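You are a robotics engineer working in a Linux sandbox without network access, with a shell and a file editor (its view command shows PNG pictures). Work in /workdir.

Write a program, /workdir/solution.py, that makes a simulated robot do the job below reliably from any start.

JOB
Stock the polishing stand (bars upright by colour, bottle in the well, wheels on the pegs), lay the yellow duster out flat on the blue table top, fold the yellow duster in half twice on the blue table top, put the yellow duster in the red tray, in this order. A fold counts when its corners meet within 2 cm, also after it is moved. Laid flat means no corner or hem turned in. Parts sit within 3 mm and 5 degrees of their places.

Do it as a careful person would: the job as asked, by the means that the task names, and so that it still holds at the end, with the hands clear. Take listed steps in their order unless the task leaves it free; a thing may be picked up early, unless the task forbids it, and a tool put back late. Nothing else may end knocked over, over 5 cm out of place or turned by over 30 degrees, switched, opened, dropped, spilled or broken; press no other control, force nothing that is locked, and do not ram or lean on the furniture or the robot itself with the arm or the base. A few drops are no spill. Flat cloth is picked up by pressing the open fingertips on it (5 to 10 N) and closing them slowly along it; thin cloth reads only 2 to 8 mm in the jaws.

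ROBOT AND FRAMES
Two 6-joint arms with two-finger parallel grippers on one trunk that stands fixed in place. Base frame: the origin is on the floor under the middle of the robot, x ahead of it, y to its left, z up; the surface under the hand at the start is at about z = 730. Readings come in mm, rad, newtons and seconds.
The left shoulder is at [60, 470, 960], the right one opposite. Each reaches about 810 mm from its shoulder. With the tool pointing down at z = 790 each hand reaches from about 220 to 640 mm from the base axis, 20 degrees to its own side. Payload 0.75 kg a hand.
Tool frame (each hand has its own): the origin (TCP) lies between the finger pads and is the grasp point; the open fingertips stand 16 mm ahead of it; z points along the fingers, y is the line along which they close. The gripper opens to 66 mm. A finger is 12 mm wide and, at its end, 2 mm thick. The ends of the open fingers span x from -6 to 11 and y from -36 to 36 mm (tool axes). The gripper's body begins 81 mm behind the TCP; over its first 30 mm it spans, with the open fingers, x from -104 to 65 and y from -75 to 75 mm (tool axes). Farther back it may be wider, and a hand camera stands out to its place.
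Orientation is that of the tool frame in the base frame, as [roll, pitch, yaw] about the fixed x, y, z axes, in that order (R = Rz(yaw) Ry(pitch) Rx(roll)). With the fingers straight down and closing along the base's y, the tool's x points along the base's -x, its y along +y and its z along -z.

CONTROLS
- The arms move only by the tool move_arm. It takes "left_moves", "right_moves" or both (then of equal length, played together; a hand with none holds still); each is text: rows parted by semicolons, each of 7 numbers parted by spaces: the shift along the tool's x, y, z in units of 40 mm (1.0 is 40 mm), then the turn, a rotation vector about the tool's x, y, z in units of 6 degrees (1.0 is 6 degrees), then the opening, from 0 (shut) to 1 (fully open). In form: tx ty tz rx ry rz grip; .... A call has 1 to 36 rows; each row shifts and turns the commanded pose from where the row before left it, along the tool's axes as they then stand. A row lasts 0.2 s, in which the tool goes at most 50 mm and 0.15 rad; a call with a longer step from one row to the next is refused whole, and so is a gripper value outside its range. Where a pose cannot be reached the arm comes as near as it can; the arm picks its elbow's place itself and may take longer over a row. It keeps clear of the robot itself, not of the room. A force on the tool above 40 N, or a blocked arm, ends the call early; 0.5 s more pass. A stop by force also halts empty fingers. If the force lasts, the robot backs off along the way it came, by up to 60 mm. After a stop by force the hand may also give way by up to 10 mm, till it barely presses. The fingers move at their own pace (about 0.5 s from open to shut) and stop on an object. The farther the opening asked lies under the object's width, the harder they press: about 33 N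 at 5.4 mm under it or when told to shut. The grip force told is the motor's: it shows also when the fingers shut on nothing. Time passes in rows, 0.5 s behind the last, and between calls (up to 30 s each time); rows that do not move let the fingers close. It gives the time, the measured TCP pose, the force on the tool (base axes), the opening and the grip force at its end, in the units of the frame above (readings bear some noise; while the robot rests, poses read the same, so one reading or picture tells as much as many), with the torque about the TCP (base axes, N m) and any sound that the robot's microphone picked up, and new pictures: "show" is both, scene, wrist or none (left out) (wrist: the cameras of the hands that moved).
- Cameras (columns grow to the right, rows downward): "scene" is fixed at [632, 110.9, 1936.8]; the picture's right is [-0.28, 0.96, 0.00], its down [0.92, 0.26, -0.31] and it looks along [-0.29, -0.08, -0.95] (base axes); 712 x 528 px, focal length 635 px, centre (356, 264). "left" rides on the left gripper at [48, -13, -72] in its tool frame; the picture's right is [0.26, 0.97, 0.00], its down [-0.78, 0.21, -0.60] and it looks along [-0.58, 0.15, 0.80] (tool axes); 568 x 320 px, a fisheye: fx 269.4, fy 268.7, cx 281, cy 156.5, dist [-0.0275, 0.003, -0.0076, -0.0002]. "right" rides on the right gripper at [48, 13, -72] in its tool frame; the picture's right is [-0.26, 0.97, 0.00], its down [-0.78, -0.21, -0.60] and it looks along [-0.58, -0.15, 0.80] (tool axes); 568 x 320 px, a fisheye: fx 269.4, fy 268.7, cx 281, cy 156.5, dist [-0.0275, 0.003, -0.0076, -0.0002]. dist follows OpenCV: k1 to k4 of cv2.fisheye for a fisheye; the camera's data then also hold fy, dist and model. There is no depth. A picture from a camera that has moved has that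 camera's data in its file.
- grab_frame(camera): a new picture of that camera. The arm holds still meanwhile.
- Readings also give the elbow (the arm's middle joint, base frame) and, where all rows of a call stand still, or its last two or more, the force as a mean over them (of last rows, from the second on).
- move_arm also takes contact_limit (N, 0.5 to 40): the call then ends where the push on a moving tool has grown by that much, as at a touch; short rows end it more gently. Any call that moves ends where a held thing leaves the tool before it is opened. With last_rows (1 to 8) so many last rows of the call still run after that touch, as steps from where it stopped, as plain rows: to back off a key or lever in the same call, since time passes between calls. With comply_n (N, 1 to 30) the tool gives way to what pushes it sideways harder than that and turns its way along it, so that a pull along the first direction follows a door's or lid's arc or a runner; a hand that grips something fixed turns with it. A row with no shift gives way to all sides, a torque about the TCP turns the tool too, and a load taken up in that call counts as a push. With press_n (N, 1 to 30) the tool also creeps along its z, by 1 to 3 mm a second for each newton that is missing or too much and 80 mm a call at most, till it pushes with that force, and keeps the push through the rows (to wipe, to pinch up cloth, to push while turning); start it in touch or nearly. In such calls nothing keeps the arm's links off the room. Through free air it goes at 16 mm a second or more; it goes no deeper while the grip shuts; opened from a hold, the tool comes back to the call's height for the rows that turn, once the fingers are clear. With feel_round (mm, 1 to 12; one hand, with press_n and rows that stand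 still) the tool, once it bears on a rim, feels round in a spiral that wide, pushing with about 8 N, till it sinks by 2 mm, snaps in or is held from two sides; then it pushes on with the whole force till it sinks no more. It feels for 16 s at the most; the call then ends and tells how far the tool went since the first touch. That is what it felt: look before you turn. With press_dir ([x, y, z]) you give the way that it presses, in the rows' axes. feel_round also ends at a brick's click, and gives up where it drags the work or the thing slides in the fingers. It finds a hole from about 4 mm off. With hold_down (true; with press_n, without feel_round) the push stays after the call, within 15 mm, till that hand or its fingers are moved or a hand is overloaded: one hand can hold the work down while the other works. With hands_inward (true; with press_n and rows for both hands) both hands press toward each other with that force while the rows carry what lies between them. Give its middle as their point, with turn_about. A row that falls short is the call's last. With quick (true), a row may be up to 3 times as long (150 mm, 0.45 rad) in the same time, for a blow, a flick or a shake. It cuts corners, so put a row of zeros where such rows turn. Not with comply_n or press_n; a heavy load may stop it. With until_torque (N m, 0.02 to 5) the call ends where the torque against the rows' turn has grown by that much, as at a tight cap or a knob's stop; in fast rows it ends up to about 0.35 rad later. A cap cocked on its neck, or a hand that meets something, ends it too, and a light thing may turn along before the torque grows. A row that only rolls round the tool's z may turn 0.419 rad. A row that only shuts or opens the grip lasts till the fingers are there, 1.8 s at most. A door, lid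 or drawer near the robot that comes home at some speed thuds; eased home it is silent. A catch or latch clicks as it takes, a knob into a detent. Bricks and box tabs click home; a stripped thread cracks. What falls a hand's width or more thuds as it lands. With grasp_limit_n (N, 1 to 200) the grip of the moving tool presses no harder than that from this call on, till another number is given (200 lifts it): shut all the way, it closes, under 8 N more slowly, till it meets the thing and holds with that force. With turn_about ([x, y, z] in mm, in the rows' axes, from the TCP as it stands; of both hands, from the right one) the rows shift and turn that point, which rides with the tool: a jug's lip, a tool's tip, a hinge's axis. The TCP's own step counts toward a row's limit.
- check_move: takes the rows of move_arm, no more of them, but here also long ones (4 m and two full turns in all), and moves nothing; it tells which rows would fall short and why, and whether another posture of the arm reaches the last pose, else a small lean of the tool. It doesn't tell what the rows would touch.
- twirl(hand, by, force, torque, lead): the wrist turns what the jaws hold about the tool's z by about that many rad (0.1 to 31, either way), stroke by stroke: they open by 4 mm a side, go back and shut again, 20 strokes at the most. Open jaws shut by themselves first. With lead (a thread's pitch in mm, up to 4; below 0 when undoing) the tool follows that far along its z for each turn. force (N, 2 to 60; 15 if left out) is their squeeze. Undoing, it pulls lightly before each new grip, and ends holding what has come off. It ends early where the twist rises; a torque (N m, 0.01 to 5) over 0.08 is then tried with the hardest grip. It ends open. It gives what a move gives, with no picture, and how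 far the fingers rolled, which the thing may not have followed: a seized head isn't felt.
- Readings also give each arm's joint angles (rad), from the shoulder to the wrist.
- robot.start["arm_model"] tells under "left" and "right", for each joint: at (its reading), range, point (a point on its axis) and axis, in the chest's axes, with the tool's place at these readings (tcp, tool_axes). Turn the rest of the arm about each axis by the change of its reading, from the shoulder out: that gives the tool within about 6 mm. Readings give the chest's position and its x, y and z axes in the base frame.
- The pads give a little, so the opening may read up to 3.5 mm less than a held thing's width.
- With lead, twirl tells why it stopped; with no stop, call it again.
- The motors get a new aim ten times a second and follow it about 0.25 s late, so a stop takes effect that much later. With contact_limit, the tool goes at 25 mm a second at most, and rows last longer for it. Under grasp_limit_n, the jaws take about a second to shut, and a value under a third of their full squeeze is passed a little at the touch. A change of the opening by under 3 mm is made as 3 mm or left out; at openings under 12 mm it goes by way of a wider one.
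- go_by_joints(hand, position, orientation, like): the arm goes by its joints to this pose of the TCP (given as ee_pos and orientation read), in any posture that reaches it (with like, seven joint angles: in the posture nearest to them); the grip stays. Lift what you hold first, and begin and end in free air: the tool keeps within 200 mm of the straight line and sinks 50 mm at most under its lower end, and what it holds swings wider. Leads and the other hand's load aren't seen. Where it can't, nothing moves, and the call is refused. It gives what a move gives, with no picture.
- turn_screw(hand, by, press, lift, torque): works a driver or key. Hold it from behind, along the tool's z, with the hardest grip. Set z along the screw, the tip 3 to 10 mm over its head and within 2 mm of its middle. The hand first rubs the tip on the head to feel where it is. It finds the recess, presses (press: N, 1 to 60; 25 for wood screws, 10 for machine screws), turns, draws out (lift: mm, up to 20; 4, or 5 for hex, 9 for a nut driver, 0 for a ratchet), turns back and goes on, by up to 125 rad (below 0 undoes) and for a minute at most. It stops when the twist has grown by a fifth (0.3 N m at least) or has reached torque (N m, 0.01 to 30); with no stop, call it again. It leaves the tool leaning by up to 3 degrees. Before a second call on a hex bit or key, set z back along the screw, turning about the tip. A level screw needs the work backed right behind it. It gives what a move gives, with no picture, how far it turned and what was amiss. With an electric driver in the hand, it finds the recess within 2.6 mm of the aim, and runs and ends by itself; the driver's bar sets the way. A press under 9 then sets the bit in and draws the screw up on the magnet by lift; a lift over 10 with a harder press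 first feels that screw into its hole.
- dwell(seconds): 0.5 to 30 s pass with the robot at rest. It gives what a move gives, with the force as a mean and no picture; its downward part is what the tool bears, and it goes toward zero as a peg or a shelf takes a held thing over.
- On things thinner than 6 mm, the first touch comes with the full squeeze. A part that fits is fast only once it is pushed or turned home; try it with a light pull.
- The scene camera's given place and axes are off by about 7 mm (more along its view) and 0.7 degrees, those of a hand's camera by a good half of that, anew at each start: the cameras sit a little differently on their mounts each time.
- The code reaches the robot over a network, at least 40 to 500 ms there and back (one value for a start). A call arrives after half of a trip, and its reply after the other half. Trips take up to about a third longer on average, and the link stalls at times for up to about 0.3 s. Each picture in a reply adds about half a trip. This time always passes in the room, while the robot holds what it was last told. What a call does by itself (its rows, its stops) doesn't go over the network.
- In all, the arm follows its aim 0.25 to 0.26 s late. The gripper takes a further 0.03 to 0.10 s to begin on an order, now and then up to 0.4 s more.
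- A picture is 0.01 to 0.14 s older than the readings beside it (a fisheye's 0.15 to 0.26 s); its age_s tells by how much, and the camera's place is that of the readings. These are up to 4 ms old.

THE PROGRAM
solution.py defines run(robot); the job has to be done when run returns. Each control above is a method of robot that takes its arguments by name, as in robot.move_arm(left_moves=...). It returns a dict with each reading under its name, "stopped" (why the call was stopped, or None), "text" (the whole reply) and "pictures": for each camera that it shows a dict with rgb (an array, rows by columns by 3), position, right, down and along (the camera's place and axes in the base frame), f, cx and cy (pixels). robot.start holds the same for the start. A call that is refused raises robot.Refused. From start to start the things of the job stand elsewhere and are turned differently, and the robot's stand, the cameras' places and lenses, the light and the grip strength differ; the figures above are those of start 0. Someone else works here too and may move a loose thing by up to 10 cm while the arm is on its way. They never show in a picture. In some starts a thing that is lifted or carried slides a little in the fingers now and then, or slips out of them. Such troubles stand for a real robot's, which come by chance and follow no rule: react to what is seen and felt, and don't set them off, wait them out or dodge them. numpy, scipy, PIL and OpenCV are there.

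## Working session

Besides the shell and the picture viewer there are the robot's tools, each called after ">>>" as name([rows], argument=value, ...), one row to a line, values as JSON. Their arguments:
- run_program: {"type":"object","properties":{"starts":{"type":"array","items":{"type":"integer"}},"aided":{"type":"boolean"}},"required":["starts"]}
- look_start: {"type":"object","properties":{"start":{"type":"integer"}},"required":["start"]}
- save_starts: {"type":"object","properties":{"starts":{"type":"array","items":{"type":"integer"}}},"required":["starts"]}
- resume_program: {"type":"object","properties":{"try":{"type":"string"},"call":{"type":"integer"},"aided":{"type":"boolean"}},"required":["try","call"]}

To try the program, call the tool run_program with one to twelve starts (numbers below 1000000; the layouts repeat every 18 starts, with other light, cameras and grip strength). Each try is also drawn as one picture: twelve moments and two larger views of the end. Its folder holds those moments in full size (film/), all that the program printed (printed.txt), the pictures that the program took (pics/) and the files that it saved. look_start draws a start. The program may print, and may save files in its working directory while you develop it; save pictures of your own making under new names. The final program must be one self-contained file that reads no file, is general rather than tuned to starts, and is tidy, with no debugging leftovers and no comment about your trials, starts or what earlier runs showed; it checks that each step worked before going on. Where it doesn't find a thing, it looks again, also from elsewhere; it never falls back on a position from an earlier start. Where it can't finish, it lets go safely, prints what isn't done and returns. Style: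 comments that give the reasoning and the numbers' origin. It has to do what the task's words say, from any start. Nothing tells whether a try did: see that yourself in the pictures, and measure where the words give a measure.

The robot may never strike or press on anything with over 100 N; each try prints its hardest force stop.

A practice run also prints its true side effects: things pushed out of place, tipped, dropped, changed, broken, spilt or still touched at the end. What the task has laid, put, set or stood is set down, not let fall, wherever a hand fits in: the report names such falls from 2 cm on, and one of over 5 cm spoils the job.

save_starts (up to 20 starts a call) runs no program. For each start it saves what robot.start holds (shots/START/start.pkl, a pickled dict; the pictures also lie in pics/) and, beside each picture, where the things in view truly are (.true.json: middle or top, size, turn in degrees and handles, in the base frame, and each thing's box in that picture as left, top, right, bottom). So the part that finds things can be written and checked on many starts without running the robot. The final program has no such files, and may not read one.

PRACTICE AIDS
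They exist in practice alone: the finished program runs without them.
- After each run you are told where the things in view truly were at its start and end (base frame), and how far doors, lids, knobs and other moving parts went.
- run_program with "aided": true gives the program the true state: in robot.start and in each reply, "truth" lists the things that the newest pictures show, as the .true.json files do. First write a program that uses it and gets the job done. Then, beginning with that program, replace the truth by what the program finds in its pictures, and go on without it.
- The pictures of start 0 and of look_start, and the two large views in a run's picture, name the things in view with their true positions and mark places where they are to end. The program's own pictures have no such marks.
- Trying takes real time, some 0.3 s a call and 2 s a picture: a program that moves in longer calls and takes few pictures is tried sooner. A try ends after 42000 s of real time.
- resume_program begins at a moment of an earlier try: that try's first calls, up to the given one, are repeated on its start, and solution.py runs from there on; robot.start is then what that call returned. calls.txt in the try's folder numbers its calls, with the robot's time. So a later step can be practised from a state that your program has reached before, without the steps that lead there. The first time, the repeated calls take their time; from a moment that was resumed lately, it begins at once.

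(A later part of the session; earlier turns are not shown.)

```bash
cd /workdir && cat src/60_hands.py && cat dev/off.py | head -80 && cat dev/t137.py && cat dev/main_k5.py && cat dev/resume.txt dev/queue.txt
```

```text
# ---------------------------------------------------------------- pinching and carrying cloth

PINCH = np.array([TIP_X, 0.0, TIP])     # where the fingertips meet, in the tool frame
SPAN = 36.0                             # the opening with which a pinch begins; from less the cloth slips out
PRESS = 6.0                             # N; with the joints' friction the fingertips then press about 9
TILTS = np.arange(-24, 79, 3) * DEG
# Corner points of the hand: its bracket, the room that this needs as it comes down, rails, camera, wrist and fingers.
HAND_SHAPE = np.vstack([box_points(-104, 0, -42, 42, -111, -81), box_points(-118, 0, -42, 42, -240, -111),
                        box_points(-28, 28, -75, 75, -111, -81), box_points(30, 72, -34, 34, -110, -61),
                        box_points(-45, 45, -45, 45, -260, -140), box_points(-2, 9, -20, 20, TIP, TIP)])


class Lost(Failed):
    """The duster is out of sight, or a hand did not get it, or no longer has it."""

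    def __str__(self):
        return "it was lost from sight or from the hand"


def tips_at(point, heading, lean=0.0, pitch=0.0, roll=0.0):
    """A hand with its fingertips at a point, and the ridge in its jaws along `heading`. The fingers swing from
    straight down by `lean` along the ridge, which leaves the jaws level, and then by `pitch` to its left."""
    R = rot(pitch * rot_z(heading)[:, 0]) @ hand_turn(heading, lean) @ rot_z(-roll)
    return Pose(point - R @ PINCH, R)


def reaching(arm, point, heading, least=-np.inf, roll=0.0):
    """Such poses for each of the TILTS in the arm's plane, with no less lean than `least`."""
    off = bearing(arm, point) - heading
    leans = np.maximum(least, np.arcsin(np.sin(TILTS) * np.cos(off)))
    pitches = np.arctan(np.tan(TILTS) * np.sin(off))
    return [tips_at(point, heading, lean, pitch, roll) for lean, pitch in zip(leans, pitches)]


def least_lean(apart):
    """Hands that face each other have to lean apart by so much, or their brackets meet."""
    return min(36 * DEG, (255 - apart) * 0.22 * DEG)


def tips(arm):
    return arm.pose(PINCH)


def holding(arm):
    return 0.8 < arm.width < 16         # empty jaws read 0, a pinch of the duster 2 and more


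def closing(span, step):
    """Openings, one for each row, that shut the jaws slowly. They take no small steps under 12 mm."""
    return np.r_[np.linspace(span, 13, int(span / step) - 1)[1:], 0, 0]


def angle_of(way):
    return np.arctan2(way[1], way[0])


def left_of(way):
    return np.array([-way[1], way[0]])


def bearing(arm, point):
    """The heading from the shoulder to a point: leaning this way lengthens the reach most."""
    return angle_of(point[:2] - arm.shoulder[:2])


def skid(arm, point):
    """How far a hand slides outward as it presses there and its soft joints give: 5 mm at a reach of 650."""
    out = (point - arm.shoulder) * (1, 1, 0) / 650
    return 5.5 * out * norm(out)


def heading_of(pose):
    """The heading that a hand has when it is set upright by the shortest turn."""
    axis = np.cross(pose.R[:, 2], -UP)
    return angle_of(-rot(unit(axis) * np.arctan2(norm(axis), -pose.R[2, 2])) @ pose.R[:, 0])


def hands_gaps(lefts, rights):
    """The gap between the hands for each pair of these poses: the widest slab that fits between them."""
    yaw = angle_of(lefts[0](PINCH) - rights[0](PINCH))
    normals = np.array([(rot_z(yaw + turn * DEG) @ rot_y(tilt * DEG))[:, 0]
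                        for turn in (-30, 0, 30) for tilt in range(-45, 46, 15)]).T
    left, right = (np.array([pose(HAND_SHAPE) for pose in poses]) @ normals for poses in (lefts, rights))
    return (left.min(1)[:, None] - right.max(1)).max(2)


def forearm_gap(arm, pose, other):
    """How near the other hand, at its pose, is to the axis of this arm's forearm."""
    return norm(np.linspace(*arm.joints_at(arm.solve(pose)), 12)[:, None] - other(HAND_BODY)).min()


def paced(stations, speed):
    """One row of numbers for each row of a move through these stations."""
    lengths = np.r_[0, np.cumsum(norm(np.diff(stations, axis=0)) + 1e-3)]
    marks = lengths[-1] * np.r_[0, eased(lengths[-1] / speed)]
    return np.array([np.interp(marks, lengths, column) for column in np.transpose(stations)]).T


def flinging(end, way, start, run, length):
    """The points, one for each row, at which the fingertips fling out what hangs `length` below them, and lay it down.

    Let straight down, its lower end would as likely turn under as not. So the hands go along `way` for half of its
    swing, from `start` to `run` beyond the `end`, and drop as it whips out ahead of them. Then they draw it back, slowly
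    lest it slide on. The numbers are those that opened the worst curled ends in a model of a hanging chain.
    """
    low = 0.54 * length
    swing = [(start, length + 40), (0.47 * start + 0.53 * run, length + 22), (run, length + 40), (run - 32, min(length, low + 122))]
    drag = paced([(run - 46, low), (0.56 * (run - 46), 0.8 * low), (0.24 * (run - 46), 0.45 * low), (8, 24), (0, 9)], 28)
    return [at(end + step * way, height) for step, height in [*swing, *drag]]


class Pincher(Stocker):
    rolls = None                        # by how much each hand, as it pinched, was turned from facing the other

    def carried(self, arm, options, quick_rows):
        """A path through one of each row's poses: it tilts the hand as little and as smoothly as the reach and
        the things around allow. The first row of `options` is where the hand stands."""
        offs = np.array([rotvec(arm.pose.R @ pose.R.T) for pose in options[0]])
        first = np.argmin(norm(offs))
        columns, body = self.obstacles(), hand_points(8)
        change, calm_rows = np.abs(TILTS - TILTS[:, None]), len(options) - 1 - quick_rows
        totals, rows, choices, joints = 9 * change[first], [], [], []
        for k, poses in enumerate(options[1:], 1):
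            askew = rot(offs[first] * max(0.0, 1 - k / max(12, 0.6 * calm_rows)))     # what the hand is turned otherwise goes out on the way
            rows.append([Pose(pose(PINCH) - askew @ pose.R @ PINCH, askew @ pose.R) for pose in poses])
            joints.append(np.array([arm.solve(pose) for pose in rows[-1]]))
            rooms = np.minimum(joints[-1] - arm.low, arm.high - joints[-1]).min(1)
            gaps = np.array([min(columns.clearance(pose(body)), pose(HAND_BODY)[:, 2].min() - TABLE_Z) for pose in rows[-1]])
            steps = change + 99 * (change > (7 if k <= calm_rows else 19) * DEG)
            if k > calm_rows:           # a joint turns 0.4 rad in a row; for more, the row lasts longer
                steps = steps + 20 * (np.abs(joints[-1][:, None] - joints[-2]).max(2) - 0.36).clip(0)
            choices.append((totals + steps).argmin(1))
            totals = (totals + steps).min(1) + 0.3 * np.abs(TILTS) + 100 * (0.05 - rooms).clip(0) + 0.3 * (15 - gaps).clip(0)
            totals += (0.75 - joints[-1][:, 2]).clip(0)     # with the elbow bent less, under 2 cm of reach are left
        path, k = [], totals.argmin()
        for poses, choice in zip(rows[::-1], choices[::-1]):
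            path.insert(0, poses[k])
            k = choice[k]
        gap, room = min(columns.clearance(pose(body)) for pose in path), min(arm.room(pose) for pose in path)  # dbg
        if gap < 8 or room < 0: note("CARRY TIGHT", arm.name, gap, room)  # dbg
        return path

    def carry(self, arm, points, heading=None, speed=22.0, fling=()):
        """Take the fingertips through the points, and then through those of a `fling`, one in each row.
        By the last of the former the hand is turned to `heading`, or else in line with the arm."""
        points = paced([tips(arm), *points], speed)
        near, far = bearing(arm, points[0]), bearing(arm, points[-1])
        headings = np.linspace(near + wrap(heading_of(arm.pose) - near),
                               far + (0.0 if heading is None else wrap(heading - far)), len(points))
        rows = [*zip(points, headings), *((point, headings[-1]) for point in fling)]
        self.bear({arm: self.carried(arm, [reaching(arm, *row) for row in rows], len(fling))}, len(fling))

    def carry_both(self, middles, apart, speed=22.0, toe=0.0, fling=(), slope=0.0):
        """The same for the middle between both hands' fingertips. By the second point the hands are so far apart
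        and side by side, the line between them rising to the left by the angle `slope`. With `toe` they turn
        the ends of what they hold away from the robot."""
        left, right = tips(self.left), tips(self.right)
        undone = np.maximum(0.0, 1 - np.arange(len(middles) + 1) / 2)
        yaws, spans = undone * wrap(angle_of(left - right) - np.pi / 2), apart + undone * (norm(left - right) - apart)
        slopes = slope + undone * (np.arcsin(unit(left - right)[2]) - slope)
        stations = [*paced(np.c_[[(left + right) / 2, *middles], 200 * yaws, slopes, spans], speed),     # a turn counts 200 mm a rad
                    *((*point, 0.0, slope, apart) for point in fling)]
        paths = {arm: self.carried(arm, [
            reaching(arm, (x, y, z) + side * span / 2 * rot_z(turn / 200) @ (0, np.cos(rise), np.sin(rise)), turn / 200 - side * np.pi / 2,
                     least_lean(span), self.rolls[arm.name] - side * toe)
            for x, y, z, turn, rise, span in stations], len(fling))
            for arm, side in zip(self.arms, (1, -1))}
        gap = min(hands_gaps([a], [b]).min() for a, b in zip(*paths.values()))  # dbg
        if gap < 10: note("HANDS TIGHT", gap)  # dbg
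        self.bear(paths, len(fling))

    def bear(self, paths, quick_rows=0):
        """Play paths, their last rows in a quick call, and make sure that the hands still hold."""
        count = len(next(iter(paths.values()))) - quick_rows
        for part, options in [(slice(count), {})] + [(slice(count, None), {"quick": True})] * (quick_rows > 0):
            if self.play({arm: path[part] for arm, path in paths.items()}, **options):
                raise Lost
            self.check_hold(*paths)

    def check_hold(self, *arms):
        if not all(holding(arm) for arm in arms):
            raise Lost

    def pinch_options(self, arm, spot, along, turns, span):
        """(cost, pose) for the ways to pinch at a spot, with the ridge turned from the direction `along` by
        one of `turns`. Upright and unturned is best."""
        columns, ahead, options = self.obstacles(), bearing(arm, spot), []
        # Nothing else may stand between the fingertips either.
        points = np.vstack([hand_points(span), spaced((TIP_X, TIP_X), (-span / 2, span / 2), (TIP, TIP))])
        for turn, flip in itertools.product(np.multiply(turns, DEG), (0, np.pi)):
            heading = angle_of(along) + turn + flip
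            off = abs(wrap(heading - ahead))
            for lean in np.arange(-36, 37, 6) * DEG if off < 150 * DEG else ():
                pose = tips_at(at(spot, 0), heading, lean)
                if min(arm.room(pose), arm.room(hovering(pose, 75))) > 0.02:
                    gap = min(columns.clearance(pose(points)), columns.clearance(hovering(pose, 75)(points)))
                    if gap > 4:
                        options.append((1.5 * abs(lean) + lean ** 2 + abs(turn) + 0.25 * off - min(gap, 20) / 20, pose))
        return options

    def pinch_pose(self, arm, spot, along, turns=(0,), span=SPAN):
        """The best of those poses, or None."""
        options = self.pinch_options(arm, spot, along, turns, span)
        return min(options, key=lambda option: option[0], default=(0, None))[1]

    def best_pair(self, lefts, rights):
        """Of both hands' options, the cheapest pair (cost, left pose, right pose) that leaves room between the
        hands, and with which the wrists can turn till the hands are side by side; or None."""
        if not lefts or not rights:
            return None
        turn = wrap(np.pi / 2 - angle_of(lefts[0][1](PINCH) - rights[0][1](PINCH)))
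        costs = [np.array([cost + 99 * (abs(wrap(heading_of(pose) - bearing(arm, pose.p)) + turn) > 145 * DEG)
                           for cost, pose in options]) for arm, options in zip(self.arms, (lefts, rights))]
        lefts, rights = ([pose for _, pose in options] for options in (lefts, rights))
        totals = costs[0][:, None] + costs[1] + 99 * (hands_gaps(lefts, rights) < 15) + abs(turn) / 2
        for i, k in zip(*np.unravel_index(totals.argsort(axis=None), totals.shape)):
            if totals[i, k] > 50 or abs(turn) > 112 * DEG:
                return None
            # Closer than 65 mm the robot takes the arms to meet.
            if min(forearm_gap(self.left, lefts[i], rights[k]), forearm_gap(self.right, rights[k], lefts[i])) > 70:
                return totals[i, k], lefts[i], rights[k]
        return None

    def pinch_both(self, left, right, span=SPAN, together=False):
        """Pinch at both poses, the nearer one first, since the other arm reaches over it. Returns their distance.

        Closing `together`, both hands press before either draws the duster out of shape.
        """
        facing = angle_of(left(PINCH) - right(PINCH))
        self.rolls = {"left": heading_of(left) - facing - np.pi, "right": heading_of(right) - facing}
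        for arm, pose in sorted(zip(self.arms, (left, right)), key=lambda pair: pair[1].p[0]):
            if together:
                self.touch(arm, pose.moved(-skid(arm, pose.p)), span, PRESS)
            else:
                self.pinch(arm, pose, span)
        if together:
            # Meanwhile they draw apart a little, or the ridge between them would come out crooked.
            rows = {arm: [(side * 0.6 * rot_z(facing)[:, 0], np.zeros(3), width, arm.side) for width in closing(span, 5)]
                    for arm, side in zip(self.arms, (1, -1))}
            if self.send(rows, {"grasp_limit_n": 200}):
                self.hold_still({arm: 0 for arm in self.arms}, 2)       # the ridge shifting in the jaws can stop them
            note("pinched both", self.left.width, self.right.width)
            self.check_hold(*self.arms)
        return norm(tips(self.left) - tips(self.right))

    def touch(self, arm, pose, span, force):
        """Come down on the table at a pose, the fingers `span` apart."""
        if pose is None or self.fly(arm, hovering(pose, 75), opening=span) or self.go(arm, hovering(pose, 18), speed=15):
            raise Lost
        self.play({arm: [pose.raised(9)]})
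        self.press(arm, force, 8)
        note("pressed", arm.name, tips(arm), arm.pose.p - pose.p, arm.force, "heading", heading_of(pose) / DEG, "lean", np.arccos(min(1, -pose.R[2, 2])) / DEG)

    def stroke(self, arm, path, widths, force):
        """Go through a path on the table while the fingertips keep pressing."""
        self.play({arm: path}, {arm: widths}, pressing=True, press_n=force, press_dir=list(arm.aim_R.T @ -UP), grasp_limit_n=200)

    def pinch(self, arm, pose, span=SPAN):
        """Press the open fingertips on the table at a pose and close them."""
        self.touch(arm, pose, span, PRESS)
        widths = closing(span, 6)
        self.stroke(arm, [arm.pose] * len(widths), widths, PRESS)
        note("pinched", arm.name, arm.pose.p - pose.p, arm.force, arm.width)
        self.check_hold(arm)

    def let_go(self, *arms):
        self.hold_still({arm: 24.0 for arm in arms}, 2)
        self.play({arm: line(arm.pose, hovering(arm.pose, FLIGHT), 15) for arm in arms})
from lib import *
import lib,pickle,glob,sys
sys.path.insert(0,'/workdir')
from mont import mont
np.set_printoptions(suppress=True,precision=1,linewidth=220)
def load(f):
    d=pickle.load(open(f,'rb'));L=d['lens']
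    pic=dict(rgb=d['rgb'],f=L['focal'][0],fy=L['focal'][1],cx=L['centre'][0],cy=L['centre'][1],dist=L['dist'])
    v=View(pic,Pose(d['p'],d['R']));v.clear=np.unpackbits(d['clear'])[:v.clear.size].reshape(v.clear.shape)>0;v.reference=d['ref'];v.d=d;v.name=d['name'];v.truth=d['truth']
    v.hands={k:Pose(p,R) for k,(p,R,w) in d['hands'].items()}
    return v
def img(v,s=1): return cv2.resize(v.rgb.astype(np.uint8),None,fx=s,fy=s,interpolation=cv2.INTER_CUBIC)
def dots(im,px,s=1,c=(255,0,255),r=1):
    for u in np.atleast_2d(px):
        if abs(u).max()<5000: cv2.circle(im,tuple(((u+.5)*s-.5).round().astype(int).tolist()),r,c,-1)
    return im
def show(ims,cols=2,s=1,labels=None,out='/workdir/v/a.png'): mont(ims,cols,s,out,labels)
from off import *
import re,glob,ast,sys
def cases(g='169',k=0):
  for d in sorted(glob.glob('/workdir/runs/%s_*'%g)):
    L=open(d+'/out.txt').read().split('\n')
    for i,l in enumerate(L):
        if 'PACKET' in l:
            ns,c,out=[ast.literal_eval(x) for x in re.findall(r'\[[^\]]*\]',l)[1:4]]
            for n in ns[k:][:1]:
                v=load(d+'/v%03d.pkl'%n); a=np.array([t for t in v.truth if t['name']=='yellow duster'][0]['own_corners'])
                yield d[-3:]+' %d'%n,v,np.array(c),np.array(out),a
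def edges(v,c,out,h=5):
    axes=rot_z(angle_of(out)+135*DEG)[:,:2]
    grid=(np.indices((200,200)).transpose(1,2,0)-60)/2
    px=v.project(at(c,h)+grid@axes.T); rgb=v.colours(px,0.4); I=np.log(rgb[...,:2].mean(2)+4).astype(np.float32)
    D=cv2.GaussianBlur(I,(0,0),1.2)-cv2.GaussianBlur(I,(0,0),3)
    return rgb,np.hypot(*np.gradient(D)),D,axes
if __name__=='__main__':
  ims=[];labels=[]
  for name,v,c,out,a in cases():
    rgb,E,D,axes=edges(v,c,out); g=norm(a[:,None]-a).max()
    ims+=[rgb.clip(0,255).astype(np.uint8),np.dstack([(E*25000).clip(0,255).astype(np.uint8)]*3)]; labels+=['%s g%d'%(name,g),'%.4f'%np.median(E[100:,100:])]
  show(ims,6,1.4,labels)
def run(robot):
    w = restore(Folder, robot, resumed(robot))
    try:
        job = queued(); cloth = rel(w, 'start')
        exec(job, globals(), dict(w=w, c=cloth))
    except Exception:
        note(traceback.format_exc()[-260:])
109_start54/ck236.pkl
109_start54/ck252.pkl
109_start49/ck246.pkl
109_start49/ck262.pkl
124_start58/ck254.pkl
124_start64/ck271.pkl
124_start65/ck262.pkl
124_start69/ck274.pkl
124_start66/ck291.pkl
124_start60/ck310.pkl
124_start64/ck255.pkl
129_start64/ck272.pkl
142_start89/ck359.pkl
```

```bash
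cd /workdir/dev && cat > t146.py <<'EOF'
from t143 import *
ims=[];labels=[]
for name,v,c,out,h,a in cases('170'):
    if h<20: continue
    s=cloth_in(v,h); m=s.corner_gap(c,out); g=norm(a[:,None]-a).max()
    im=img(v,2); px=v.project(np.c_[s.outline,np.full(len(s.outline),TABLE_Z+h)])
    dots(im,px[s.free],2,(0,255,0)); dots(im,px[~s.free],2,(0,0,0))
    f=v.project(np.c_[s.found,np.full(len(s.found),TABLE_Z+h)]); dots(im,f,2,(255,0,255),4)
    u=(v.project(at(c,h))*2).astype(int); x0=np.clip(u[0]-200,0,im.shape[1]-400); y0=np.clip(u[1]-160,0,im.shape[0]-320)
    ims.append(im[y0:y0+320,x0:x0+400]); labels.append('%s g%d m%d'%(name,g,m))
print(len(ims))
show(ims,5,0.9,labels)
EOF
python3 t146.py
```

```text
19
```

View /workdir/v/a.png

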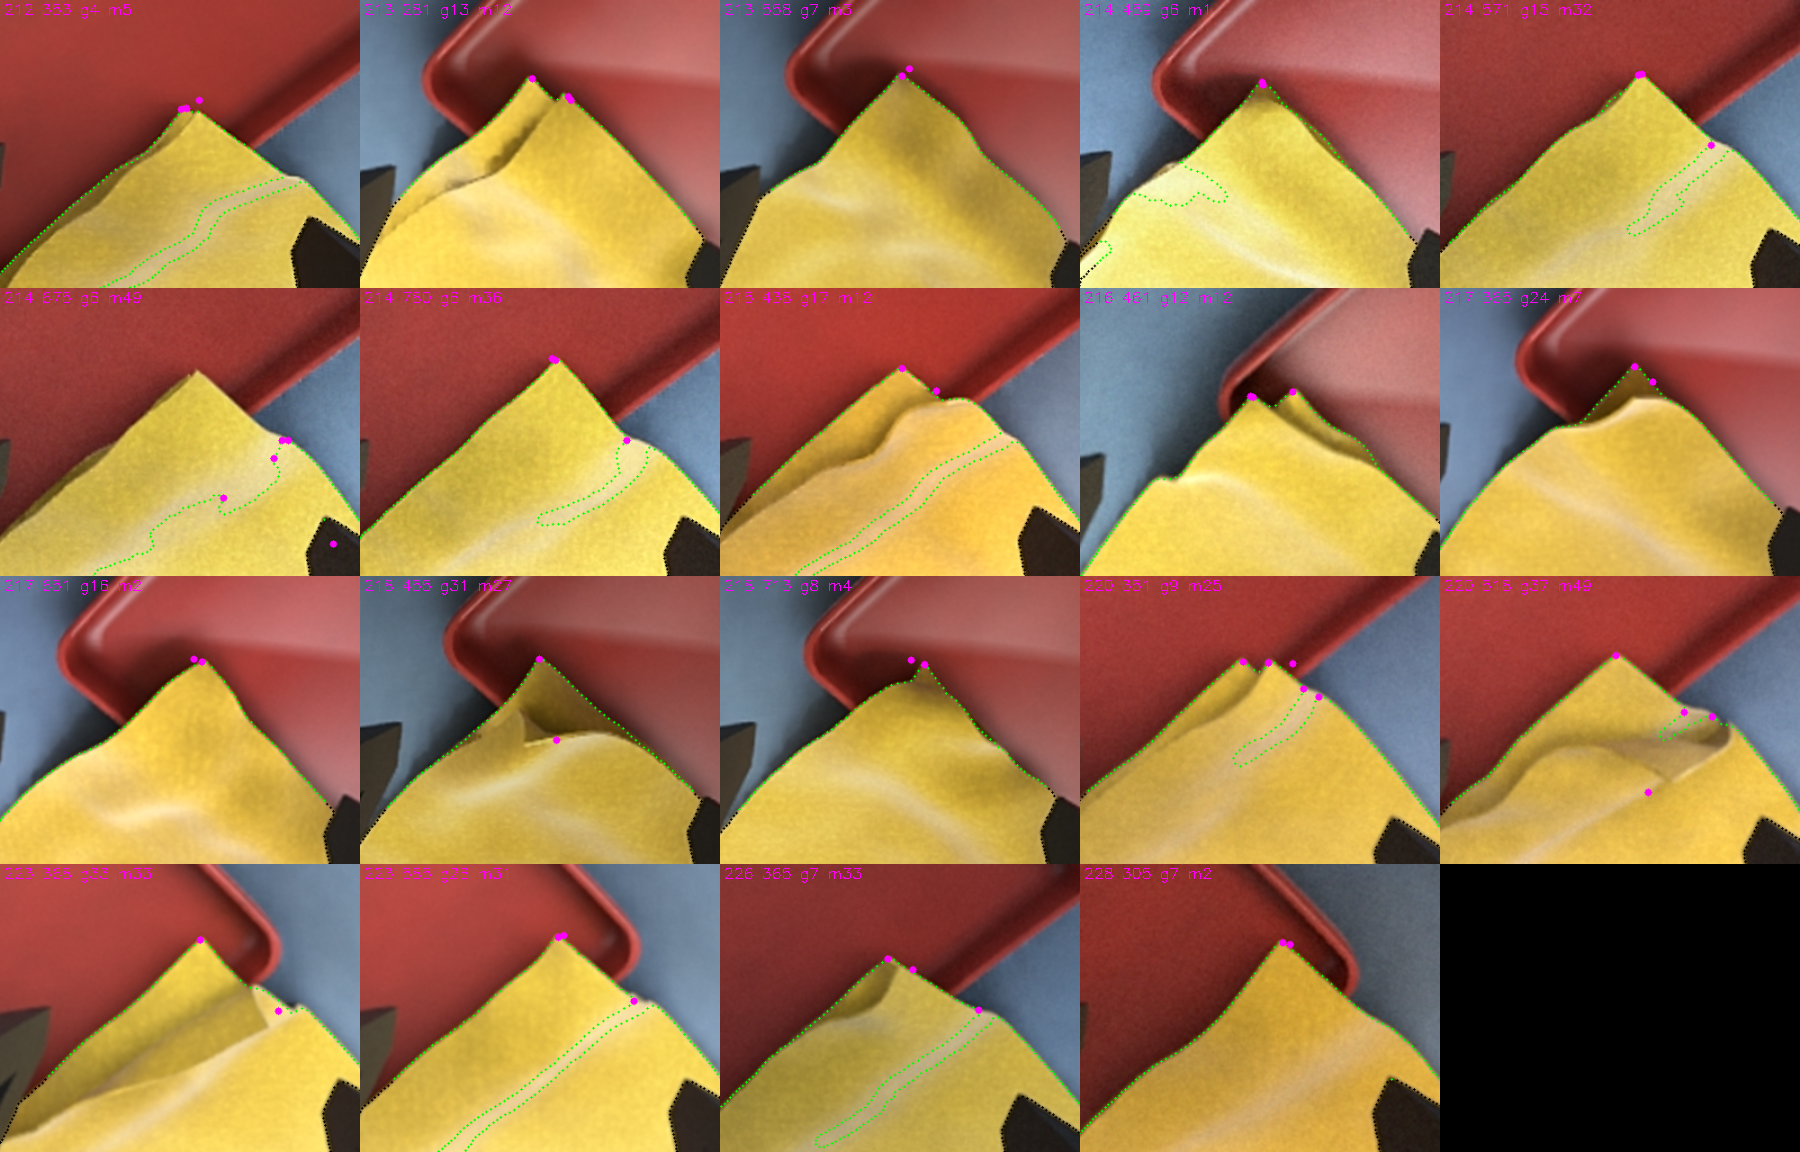

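```bash
cd /workdir && grep -n "painted" -A22 src/20_vision.py | head -90; grep -n "chroma" src/*.py; grep -n "PAINTS" -A8 src/*.py | head -40
```

```text
92:    def painted(self, colour):
93-        """Mask of one colour. Its limits lie between the clusters of log(R/G) and log(B/G), taken
94-        against the blue top's own, which cancels the light's and the camera's cast."""
95-        u, v = (self.chroma - self.reference).transpose(2, 0, 1)
96-        if colour == "blue":
97-            mask = (v - u > 0.24) & (u < -0.1)
98-        elif colour == "green":
99-            mask = (u < -0.15) & (v < -0.3)
100-        elif colour == "brown":
101-            mask = (u > 0.42) & (u < 0.8) & (v < -0.55 * u) & (v > -1.25 * u)
102-        elif colour == "red":
103-            mask = (u > 0.65) & (v > -0.55 * u)
104-        elif colour == "yellow":
105-            mask = (v < -0.55) & (u > 0.1) & (v < -1.5 * u)
106-        else:
107-            mask = (np.hypot(u - 0.19, v + 0.22) < 0.16)        # grey or white
108-        return mask & (self.light > 22) & self.clear
109-
110-
111-def grown(mask, pixels):
112-    """A mask widened by so many pixels, or narrowed if the number is negative."""
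113-    disc = cv2.getStructuringElement(cv2.MORPH_ELLIPSE, (2 * abs(pixels) + 1,) * 2)
114-    return (cv2.dilate if pixels > 0 else cv2.erode)(mask.astype(np.uint8), disc) > 0
src/20_vision.py:48:        self.chroma = np.dstack([logs[..., 0] - logs[..., 1], logs[..., 2] - logs[..., 1]])
src/20_vision.py:85:    def table_chroma(self, region):
src/20_vision.py:87:        chroma = self.chroma[region & self.clear]
src/20_vision.py:88:        bluish = chroma[:, 1] - chroma[:, 0]
src/20_vision.py:90:        return np.median(chroma[(bluish >= low) & (bluish <= high)], 0)
src/20_vision.py:95:        u, v = (self.chroma - self.reference).transpose(2, 0, 1)
src/30_world.py:131:            self.references[name] = view.table_chroma(self.over_table(view.spots(), -10))
src/30_world.py:231:        blue = blobs((norm(view.chroma - view.reference) < 0.09) & view.clear, 5000)
src/55_cloth.py:253:    yellow, (u, v) = view.painted("yellow"), (view.chroma - view.reference).transpose(2, 0, 1)
```

```bash
cd /workdir/dev && cat > t147.py <<'EOF'
from t143 import *
ims=[];labels=[]
for name,v,c,out,h,a in cases('170'):
    if name not in('214 675','214 459','215 438','226 365','212 353','220 351','216 461','218 455'): continue
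    v.clear=np.ones_like(v.clear); y=v.painted('yellow'); u,w=(v.chroma-v.reference).transpose(2,0,1)
    hole=grown(grown(y,14),-16)&~y&(v.light>100)
    red=v.painted('red'); pink=(u>0.4)&(w>-0.45)&~red&~grown(y,6)&(v.light>60)
    print(name,hole.sum(),[np.round(np.percentile(x[hole],(2,50,98)),2).tolist() for x in (u,w,w+u)] if hole.any() else '', 'pink',[np.round(np.percentile(x[pink],(2,50,98)),2).tolist() for x in (u,w,w+u)] if pink.any() else '', np.round(v.reference,2).tolist())
EOF
python3 t147.py
```

```text
212 353 1723 [[0.17, 0.26, 0.28], [-0.55, -0.52, -0.44], [-0.37, -0.26, -0.18]] pink [[0.41, 0.53, 0.64], [-0.23, -0.06, -0.02], [0.29, 0.45, 0.56]] [-0.1599999964237213, 0.14000000059604645]
214 459 2761 [[0.17, 0.21, 0.25], [-0.55, -0.5, -0.39], [-0.35, -0.29, -0.19]] pink [[0.47, 0.58, 0.65], [-0.17, -0.15, -0.1], [0.32, 0.43, 0.5]] [-0.1899999976158142, 0.1599999964237213]
214 675 1592 [[0.19, 0.26, 0.28], [-0.55, -0.53, -0.47], [-0.35, -0.26, -0.22]] pink [[0.41, 0.53, 0.64], [-0.36, -0.07, -0.01], [0.06, 0.45, 0.57]] [-0.1899999976158142, 0.1599999964237213]
215 438 919 [[0.1, 0.27, 0.29], [-0.72, -0.51, -0.45], [-0.63, -0.23, -0.19]] pink [[0.41, 0.53, 0.64], [-0.45, -0.16, -0.03], [0.05, 0.4, 0.56]] [-0.07999999821186066, 0.12999999523162842]
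216 461 128 [[0.18, 0.23, 0.28], [-0.55, -0.52, -0.46], [-0.34, -0.28, -0.25]] pink [[0.49, 0.59, 0.65], [-0.19, -0.17, -0.06], [0.35, 0.42, 0.48]] [-0.18000000715255737, 0.11999999731779099]
218 455 795 [[0.22, 0.25, 0.28], [-0.55, -0.51, -0.4], [-0.3, -0.26, -0.18]] pink [[0.48, 0.6, 0.65], [-0.17, -0.15, -0.09], [0.36, 0.44, 0.49]] [-0.15000000596046448, 0.10999999940395355]
220 351 410 [[0.26, 0.28, 0.29], [-0.55, -0.5, -0.45], [-0.27, -0.22, -0.18]] pink [[0.41, 0.53, 0.65], [-0.3, -0.04, -0.01], [0.28, 0.48, 0.59]] [-0.11999999731779099, 0.1599999964237213]
226 365 680 [[0.29, 0.3, 0.31], [-0.55, -0.51, -0.46], [-0.25, -0.22, -0.17]] pink [[0.41, 0.53, 0.64], [-0.1, -0.06, -0.02], [0.36, 0.47, 0.57]] [-0.20000000298023224, 0.20000000298023224]
```

```bash
cd /workdir && python3 - <<'EOF'
p='src/55_cloth.py'; s=open(p).read()
s=s.replace("""    view.clear = known | grown(grown(yellow | (v - u""","""    yellow |= grown(grown(yellow, 14), -14) & (v < -0.37) & (v < -u)       # the sheen on a crest is paler
    view.clear = known | grown(grown(yellow | (v - u""")
open(p,'w').write(s)
EOF
./b.sh main_f; cd dev; cat lib.py | head -20; python3 t146.py
```

```text
"""Stock the polishing stand, spread the duster, fold it twice and put it in the tray.

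Lengths are mm, angles rad, poses in the base frame unless a name says otherwise.
"""
import copy
import itertools
from contextlib import suppress

import cv2
import numpy as np
from scipy.ndimage import gaussian_filter1d, map_coordinates, median_filter
from scipy.optimize import least_squares
from scipy.spatial.transform import Rotation

TABLE_Z = 730.0
TABLE_HALF = np.array([240.0, 500.0])
PLATFORM_X, PLATFORM_Z = 182.0, 836.0   # front edge and top of the slab that carries the arms
TIP = 16.0                              # the fingertips stand this far ahead of the TCP
FULL_OPEN = 66.0
UP = np.array([0.0, 0.0, 1.0])
19
```

View /workdir/v/a.png

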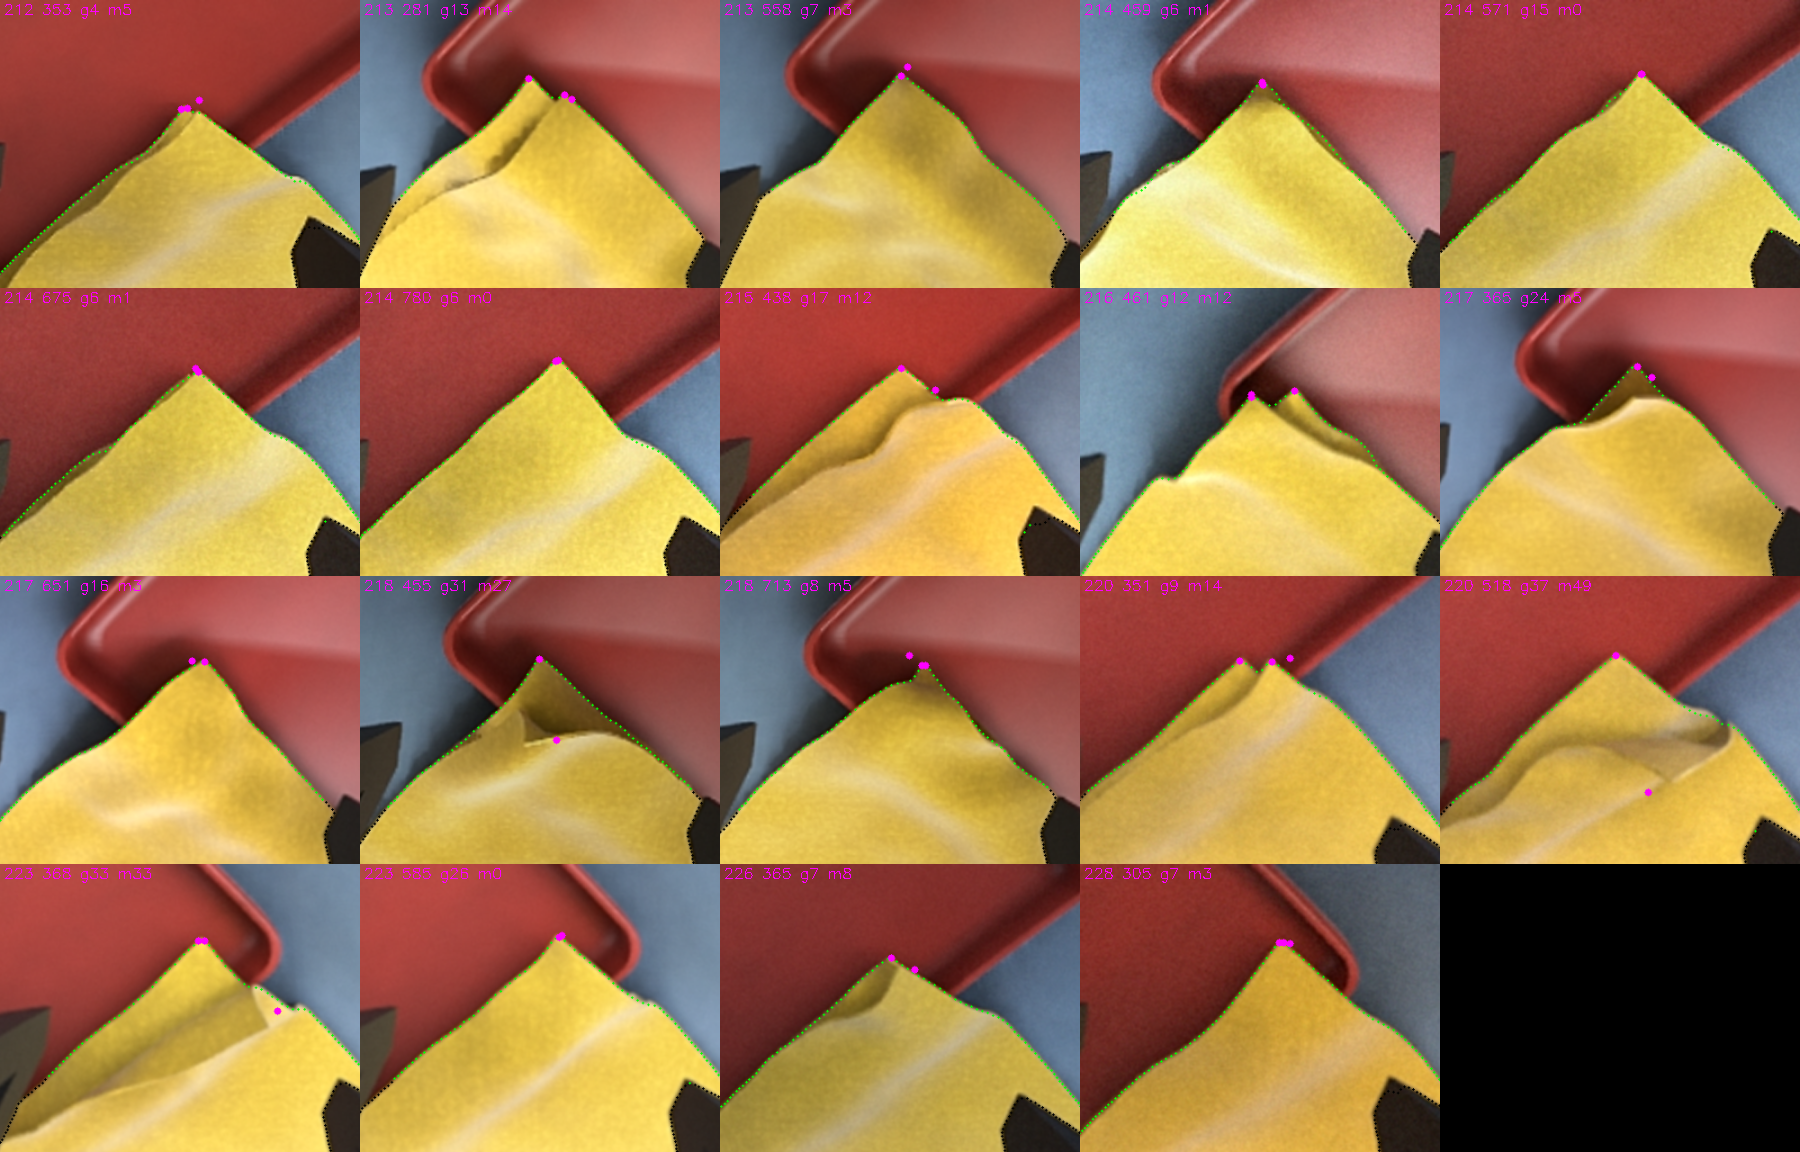

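```bash
cd /workdir/dev && cat > t148.py <<'EOF'
from off import *
import random
def old(view, height=2.0):
    known, view.clear = view.clear, np.ones_like(view.clear)
    yellow, (u, v) = view.painted("yellow"), (view.chroma - view.reference).transpose(2, 0, 1)
    view.clear = known | grown(grown(yellow | (v - u > -0.2) & (view.light > 22), 2), -2)
    found = blobs(grown(grown(yellow, 2), -2), 300)
    return Cloth(view, found[0], height) if found else None
fs=sorted(glob.glob('/workdir/runs/170_*/v[3-7]*.pkl')); random.seed(1); random.shuffle(fs); R=[]
for f in fs[:90]:
    v=load(f)
    if v.name!='scene': continue
    a=old(v); b=cloth_in(load(f))
    if a: R.append((norm(a.outline[:,None]-b.outline).min(1).max(), b.area/a.area-1, np.abs(a.shortfalls()-b.shortfalls()).max() if a.square() else 0))
R=np.array(R); print(len(R), np.round(np.percentile(R,(50,90,100),axis=0),4).tolist())
EOF
python3 t148.py; cd ..; grep -n "def queued" -A12 dev/*.py | head -30; grep -n "def resumed" -A14 dev/dbg.py; grep -n "def rel" -A10 dev/dbg.py; ls runs/170_start212/ck35*
```

```text
73 [[0.4534, 0.0, 0.0], [1.2276, 0.0005, 0.0427], [3.9659, 0.0149, 0.3568]]
dev/exp.py:1:def queued():
dev/exp.py-2-    lines = open('/workdir/dev/queue.txt').read().strip().split('\n')
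dev/exp.py-3-    open('/workdir/dev/queue.txt', 'w').write('\n'.join(lines[1:]) + '\n'); note('JOB', lines[0]); return lines[0]
--
dev/exp_old.py:38:def queued():
dev/exp_old.py-39-    lines = open('/workdir/dev/queue.txt').read().strip().split('\n')
dev/exp_old.py-40-    open('/workdir/dev/queue.txt', 'w').write('\n'.join(lines[1:]) + '\n'); note('JOB', lines[0]); return lines[0]
runs/170_start212/ck351.pklgrep: dev/dbg.py: No such file or directory
grep: dev/dbg.py: No such file or directory
```

```bash
cd /workdir && cat build.py | head -40; grep -n "def resumed" -A14 dev/*.py | head -30; grep -n "def rel" -A10 dev/exp.py dev/debug*.py | head -30; cat b.sh
```

```text
import sys,glob,re
parts=sorted(glob.glob('/workdir/src/*.py'))
txt='\n\n'.join(open(p).read().strip('\n')+'\n' for p in parts)
open('/workdir/dev/lib.py','w').write(txt)
if len(sys.argv)>1:
    txt+='\n\n'+open('/workdir/dev/debug.py').read()+'\n\n'+open(sys.argv[1]).read()
else:
    txt='\n'.join(l for l in txt.split('\n') if not (l.endswith('# dbg') or re.match(r'\s*(note|cloth_truth|checkpoint|spy_corner)\(',l)))
    compile(txt,'solution','exec')
open('/workdir/solution.py','w').write(txt)
dev/debug.py:51:def resumed(robot):
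dev/debug.py-52-    """The checkpoint, of those named in dev/resume.txt, that fits the state in which this run begins."""
dev/debug.py-53-    if robot.start['time'] < 0.5: return None
dev/debug.py-54-    class U(pickle.Unpickler):
dev/debug.py-55-        def persistent_load(s, i): return i
dev/debug.py-56-    def miss(path):
dev/debug.py-57-        d = U(open(path, 'rb')).load()
dev/debug.py-58-        return sum(norm(d['arms'][n]['read_pose'][1] - robot.start[n + '_ee_pos']) for n in ('left', 'right'))
dev/debug.py-59-    paths = ['/workdir/runs/' + l.strip() for l in open('/workdir/dev/resume.txt') if l.strip()]
dev/debug.py-60-    best = min(paths, key=miss); note('resumed', best, miss(best))
dev/debug.py-61-    return best
dev/debug.py-62-def true(w, name): return [t for t in (w.robot.truth or []) if t['name'] == name]
dev/debug.py-63-def cloth_truth(w, tag=''):
dev/debug.py-64-    if tag in ('tent', 'sheet', 'laid') or tag.endswith('!'): w.look()
dev/debug.py-65-    t = true(w, 'yellow duster')
#!/bin/sh
cat dev/exp.py dev/folds.py dev/$1.py > /tmp/main.py && python3 build.py /tmp/main.py
```

```bash
cd /workdir && echo 170_start212/ck351.pkl >> dev/resume.txt && cat > dev/queue.txt <<'EOF'
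w.fold_second(w.duster(5)); w.release(); c=w.duster(7.5); report(w,'fold_second',c,w.is_packet(c)); note(w.corners_meet(c,19)); b=w.unfold(); note('UNFOLDED',b); c=w.duster(); note('RECT',c.frame()[2],c.area**.5)
EOF
grep -n "def rel" -A8 dev/folds.py; ./b.sh main_k5
```

```text
1:def rel(w, tag):
2-    w.release(); cloth = w.duster(); report(w, tag, cloth); return cloth
3-def G(**k): globals().update(k)
4-def peek(w, tag):
5-    if hasattr(w, 'rig'):
6-        w.rig.snap(); print('  ', tag, w.rig.s.corners().astype(int).tolist()); return
7-    if K.get('wrist'): w.look(w.right)
8-    w.look(); cloth_truth(w, tag); note('jaws', w.left.width, w.right.width)
9-def survey(w, cloth, tag='', high=110):
```

>>> resume_program(try="170_start212", call=351, aided=true)

```text
start 212: the program ran to its end; ended at 1005 s after 61 calls; force stops 0; side effects: none; picture: runs/171_start212/film.png
truly, at the start (base frame, mm): compound bar middle [445.0, 32.0, 766.0], turned 137.0 degrees; compound bar middle [444.0, -128.0, 766.0], turned -6.0 degrees; compound bar middle [417.0, -54.0, 766.0], turned -107.0 degrees; felt wheel middle [330.0, 157.0, 739.0], turned -156.0 degrees; felt wheel middle [351.0, -107.0, 739.0], turned -137.0 degrees; felt wheel middle [327.0, -242.0, 739.0], turned 165.0 degrees; polish bottle middle [398.0, -195.0, 770.0], turned 3.0 degrees; yellow duster middle [512.0, 187.0, 750.0], its own corners [[528.0, 154.0, 734.0], [502.0, 55.0, 733.0], [471.0, 214.0, 771.0], [568.0, 287.0, 731.0]], 30% lying open; blue table top top [493.0, 180.0, 730.0], turned 90.0 degrees; red tray top [450.0, 475.0, 734.0], turned 90.0 degrees; red tray middle [450.0, 475.0, 742.0], turned -90.0 degrees
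truly, at the end (base frame, mm): compound bar middle [562.0, -42.0, 774.0], turned 91.0 degrees; compound bar middle [563.0, -101.0, 774.0], turned 90.0 degrees; compound bar middle [562.0, -161.0, 774.0], turned -90.0 degrees; felt wheel middle [500.0, -130.0, 747.0], turned 160.0 degrees; felt wheel middle [500.0, -46.0, 747.0], turned -157.0 degrees; felt wheel middle [500.0, -214.0, 747.0], turned 134.0 degrees; polish bottle middle [560.0, -229.0, 778.0], turned 27.0 degrees; yellow duster middle [416.0, 163.0, 732.0], its own corners [[489.0, 28.0, 761.0], [495.0, 308.0, 739.0], [288.0, 311.0, 732.0], [288.0, 20.0, 733.0]], 76% lying open; blue table top top [493.0, 180.0, 730.0], turned 90.0 degrees; red tray top [450.0, 475.0, 734.0], turned 90.0 degrees; brown spares box left lid wing middle [332.0, -585.0, 731.0], turned to 0.0 degrees (shut 90.0, open 0.0); brown spares box left back ear middle [322.0, -695.0, 731.0], turned to 0.0 degrees (shut 90.0, open 0.0); white tray middle [192.0, 782.0, 740.0], turned 0.0 degrees; brown spares box lid middle [428.0, -588.0, 731.0], turned to 0.0 degrees (shut 90.0, open 0.0); brown spares box back wall middle [428.0, -695.0, 731.0], turned to -0.0 degrees (shut 90.0, open 0.0); brown spares box left side middle [321.0, -807.0, 731.0], turned to 0.0 degrees (shut 90.0, open 0.0)
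truly, parts that move: brown spares box left back ear turns from 90 (shut) to 0 (open) degrees: 0 at the start, 0 to 0 on the way, 0 at the end; brown spares box left lid wing turns from 90 (shut) to 0 (open) degrees: 0 at the start, 0 to 0 on the way, 0 at the end; brown spares box lid turns from 90 (shut) to 0 (open) degrees: 0 at the start, 0 to 0 on the way, 0 at the end; brown spares box back wall turns from 90 (shut) to 0 (open) degrees: -0 at the start, -0 to -0 on the way, -0 at the end; brown spares box left side turns from 90 (shut) to 0 (open) degrees: 0 at the start, 0 to 0 on the way, 0 at the end; brown spares box lid flap turns from 90 (shut) to 0 (open) degrees: 0 at the start, 0 to 0 on the way, 0 at the end; brown spares box right lid wing turns from 90 (shut) to 0 (open) degrees: 0 at the start, 0 to 0 on the way, 0 at the end
```

```bash
cd /workdir; grep -v "pressed\|pinched" runs/171_start212/out.txt | cut -c1-260 | tail -40; ls runs/171_start212/*.pkl
```

```text
[0 0s 1079w] resumed /workdir/runs/170_start212/ck351.pkl 0.60
[351 0s 1079w] JOB w.fold_second(w.duster(5)); w.release(); c=w.duster(7.5); report(w,'fold_second',c,w.is_packet(c)); note(w.corners_meet(c,19)); b=w.unfold(); note('UNFOLDED',b); c=w.duster(); note('RECT',c.frame()[2],c.area**.5)
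[352 0s 1080w] = start [[67, 141, 27], [63, -141, 10], [72, -144, 16], [69, 137, 27]] top 39 GAP [(11, 9), (4, 4)] [149. 297.] short 7 fill 0.997 1 None
[352 0s 1080w] LAYERS start 9,-3,6 -1,278,17 -3,282,17 top 39
[352 0s 1080w] CHECKPOINT 
[353 0s 1081w] overhang 25.72 skew 1.85
[357 839s 1092w] drift 40 0.00 [[468, 115, 10], [477, 112, 16], [464, 392, 32], [462, 396, 32]]
[357 839s 1092w] grip 2.20 depth 18.26 last 26
[359 843s 1105w] drift 40 0.06 [[468, 115, 10], [477, 112, 16], [461, 265, 126], [463, 268, 143]]
[360 847s 1116w] laid 2.20 [-0.1  4.  -4.5]
[364 855s 1126w] = fold_second [[66, -69, 16], [66, -66, 4], [75, -69, 9], [65, -70, 13]] top 22 GAP [12 10] [150. 146.] short 7 fill 0.995 1 True
[364 855s 1126w] LAYERS fold_second 9,-3,5 -1,-4,9 0,-3,12 top 22
[364 855s 1126w] CHECKPOINT 
[366 860s 1130w] PACKET [366] [478.0, 107.1] [0.713, -0.701] [5.0]
[366 860s 1130w] GAP SEEN 10.85
[369 868s 1134w] True
[370 868s 1135w] SLIDE -90.49 [401.7 179.2] [386.9  96.5] 0.00
[376 884s 1167w] UNFOLDING R
[378 889s 1171w] HEM [316.4  39. ] [317.4 165.4] 1.00 0.00
[388 919s 1269w] run 265.00 81.37
[392 937s 1309w] UNFOLDING RW
[395 945s 1315w] HEM [546.9  27.7] [276.2  39.5] 1.00 0.00
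[405 980s 1381w] run 0.00 239.45 495.20 96.16
[409 996s 1420w] UNFOLDING RWF
[411 1005s 1425w] UNFOLDED F
[412 1005s 1425w] RECT [221.5 293.6] 254.68
runs/171_start212/ck352.pkl
runs/171_start212/ck364.pkl
runs/171_start212/v352.pkl
runs/171_start212/v353.pkl
runs/171_start212/v357.pkl
runs/171_start212/v359.pkl
runs/171_start212/v364.pkl
runs/171_start212/v366.pkl
runs/171_start212/v370.pkl
runs/171_start212/v378.pkl
runs/171_start212/v395.pkl
runs/171_start212/v412.pkl
```

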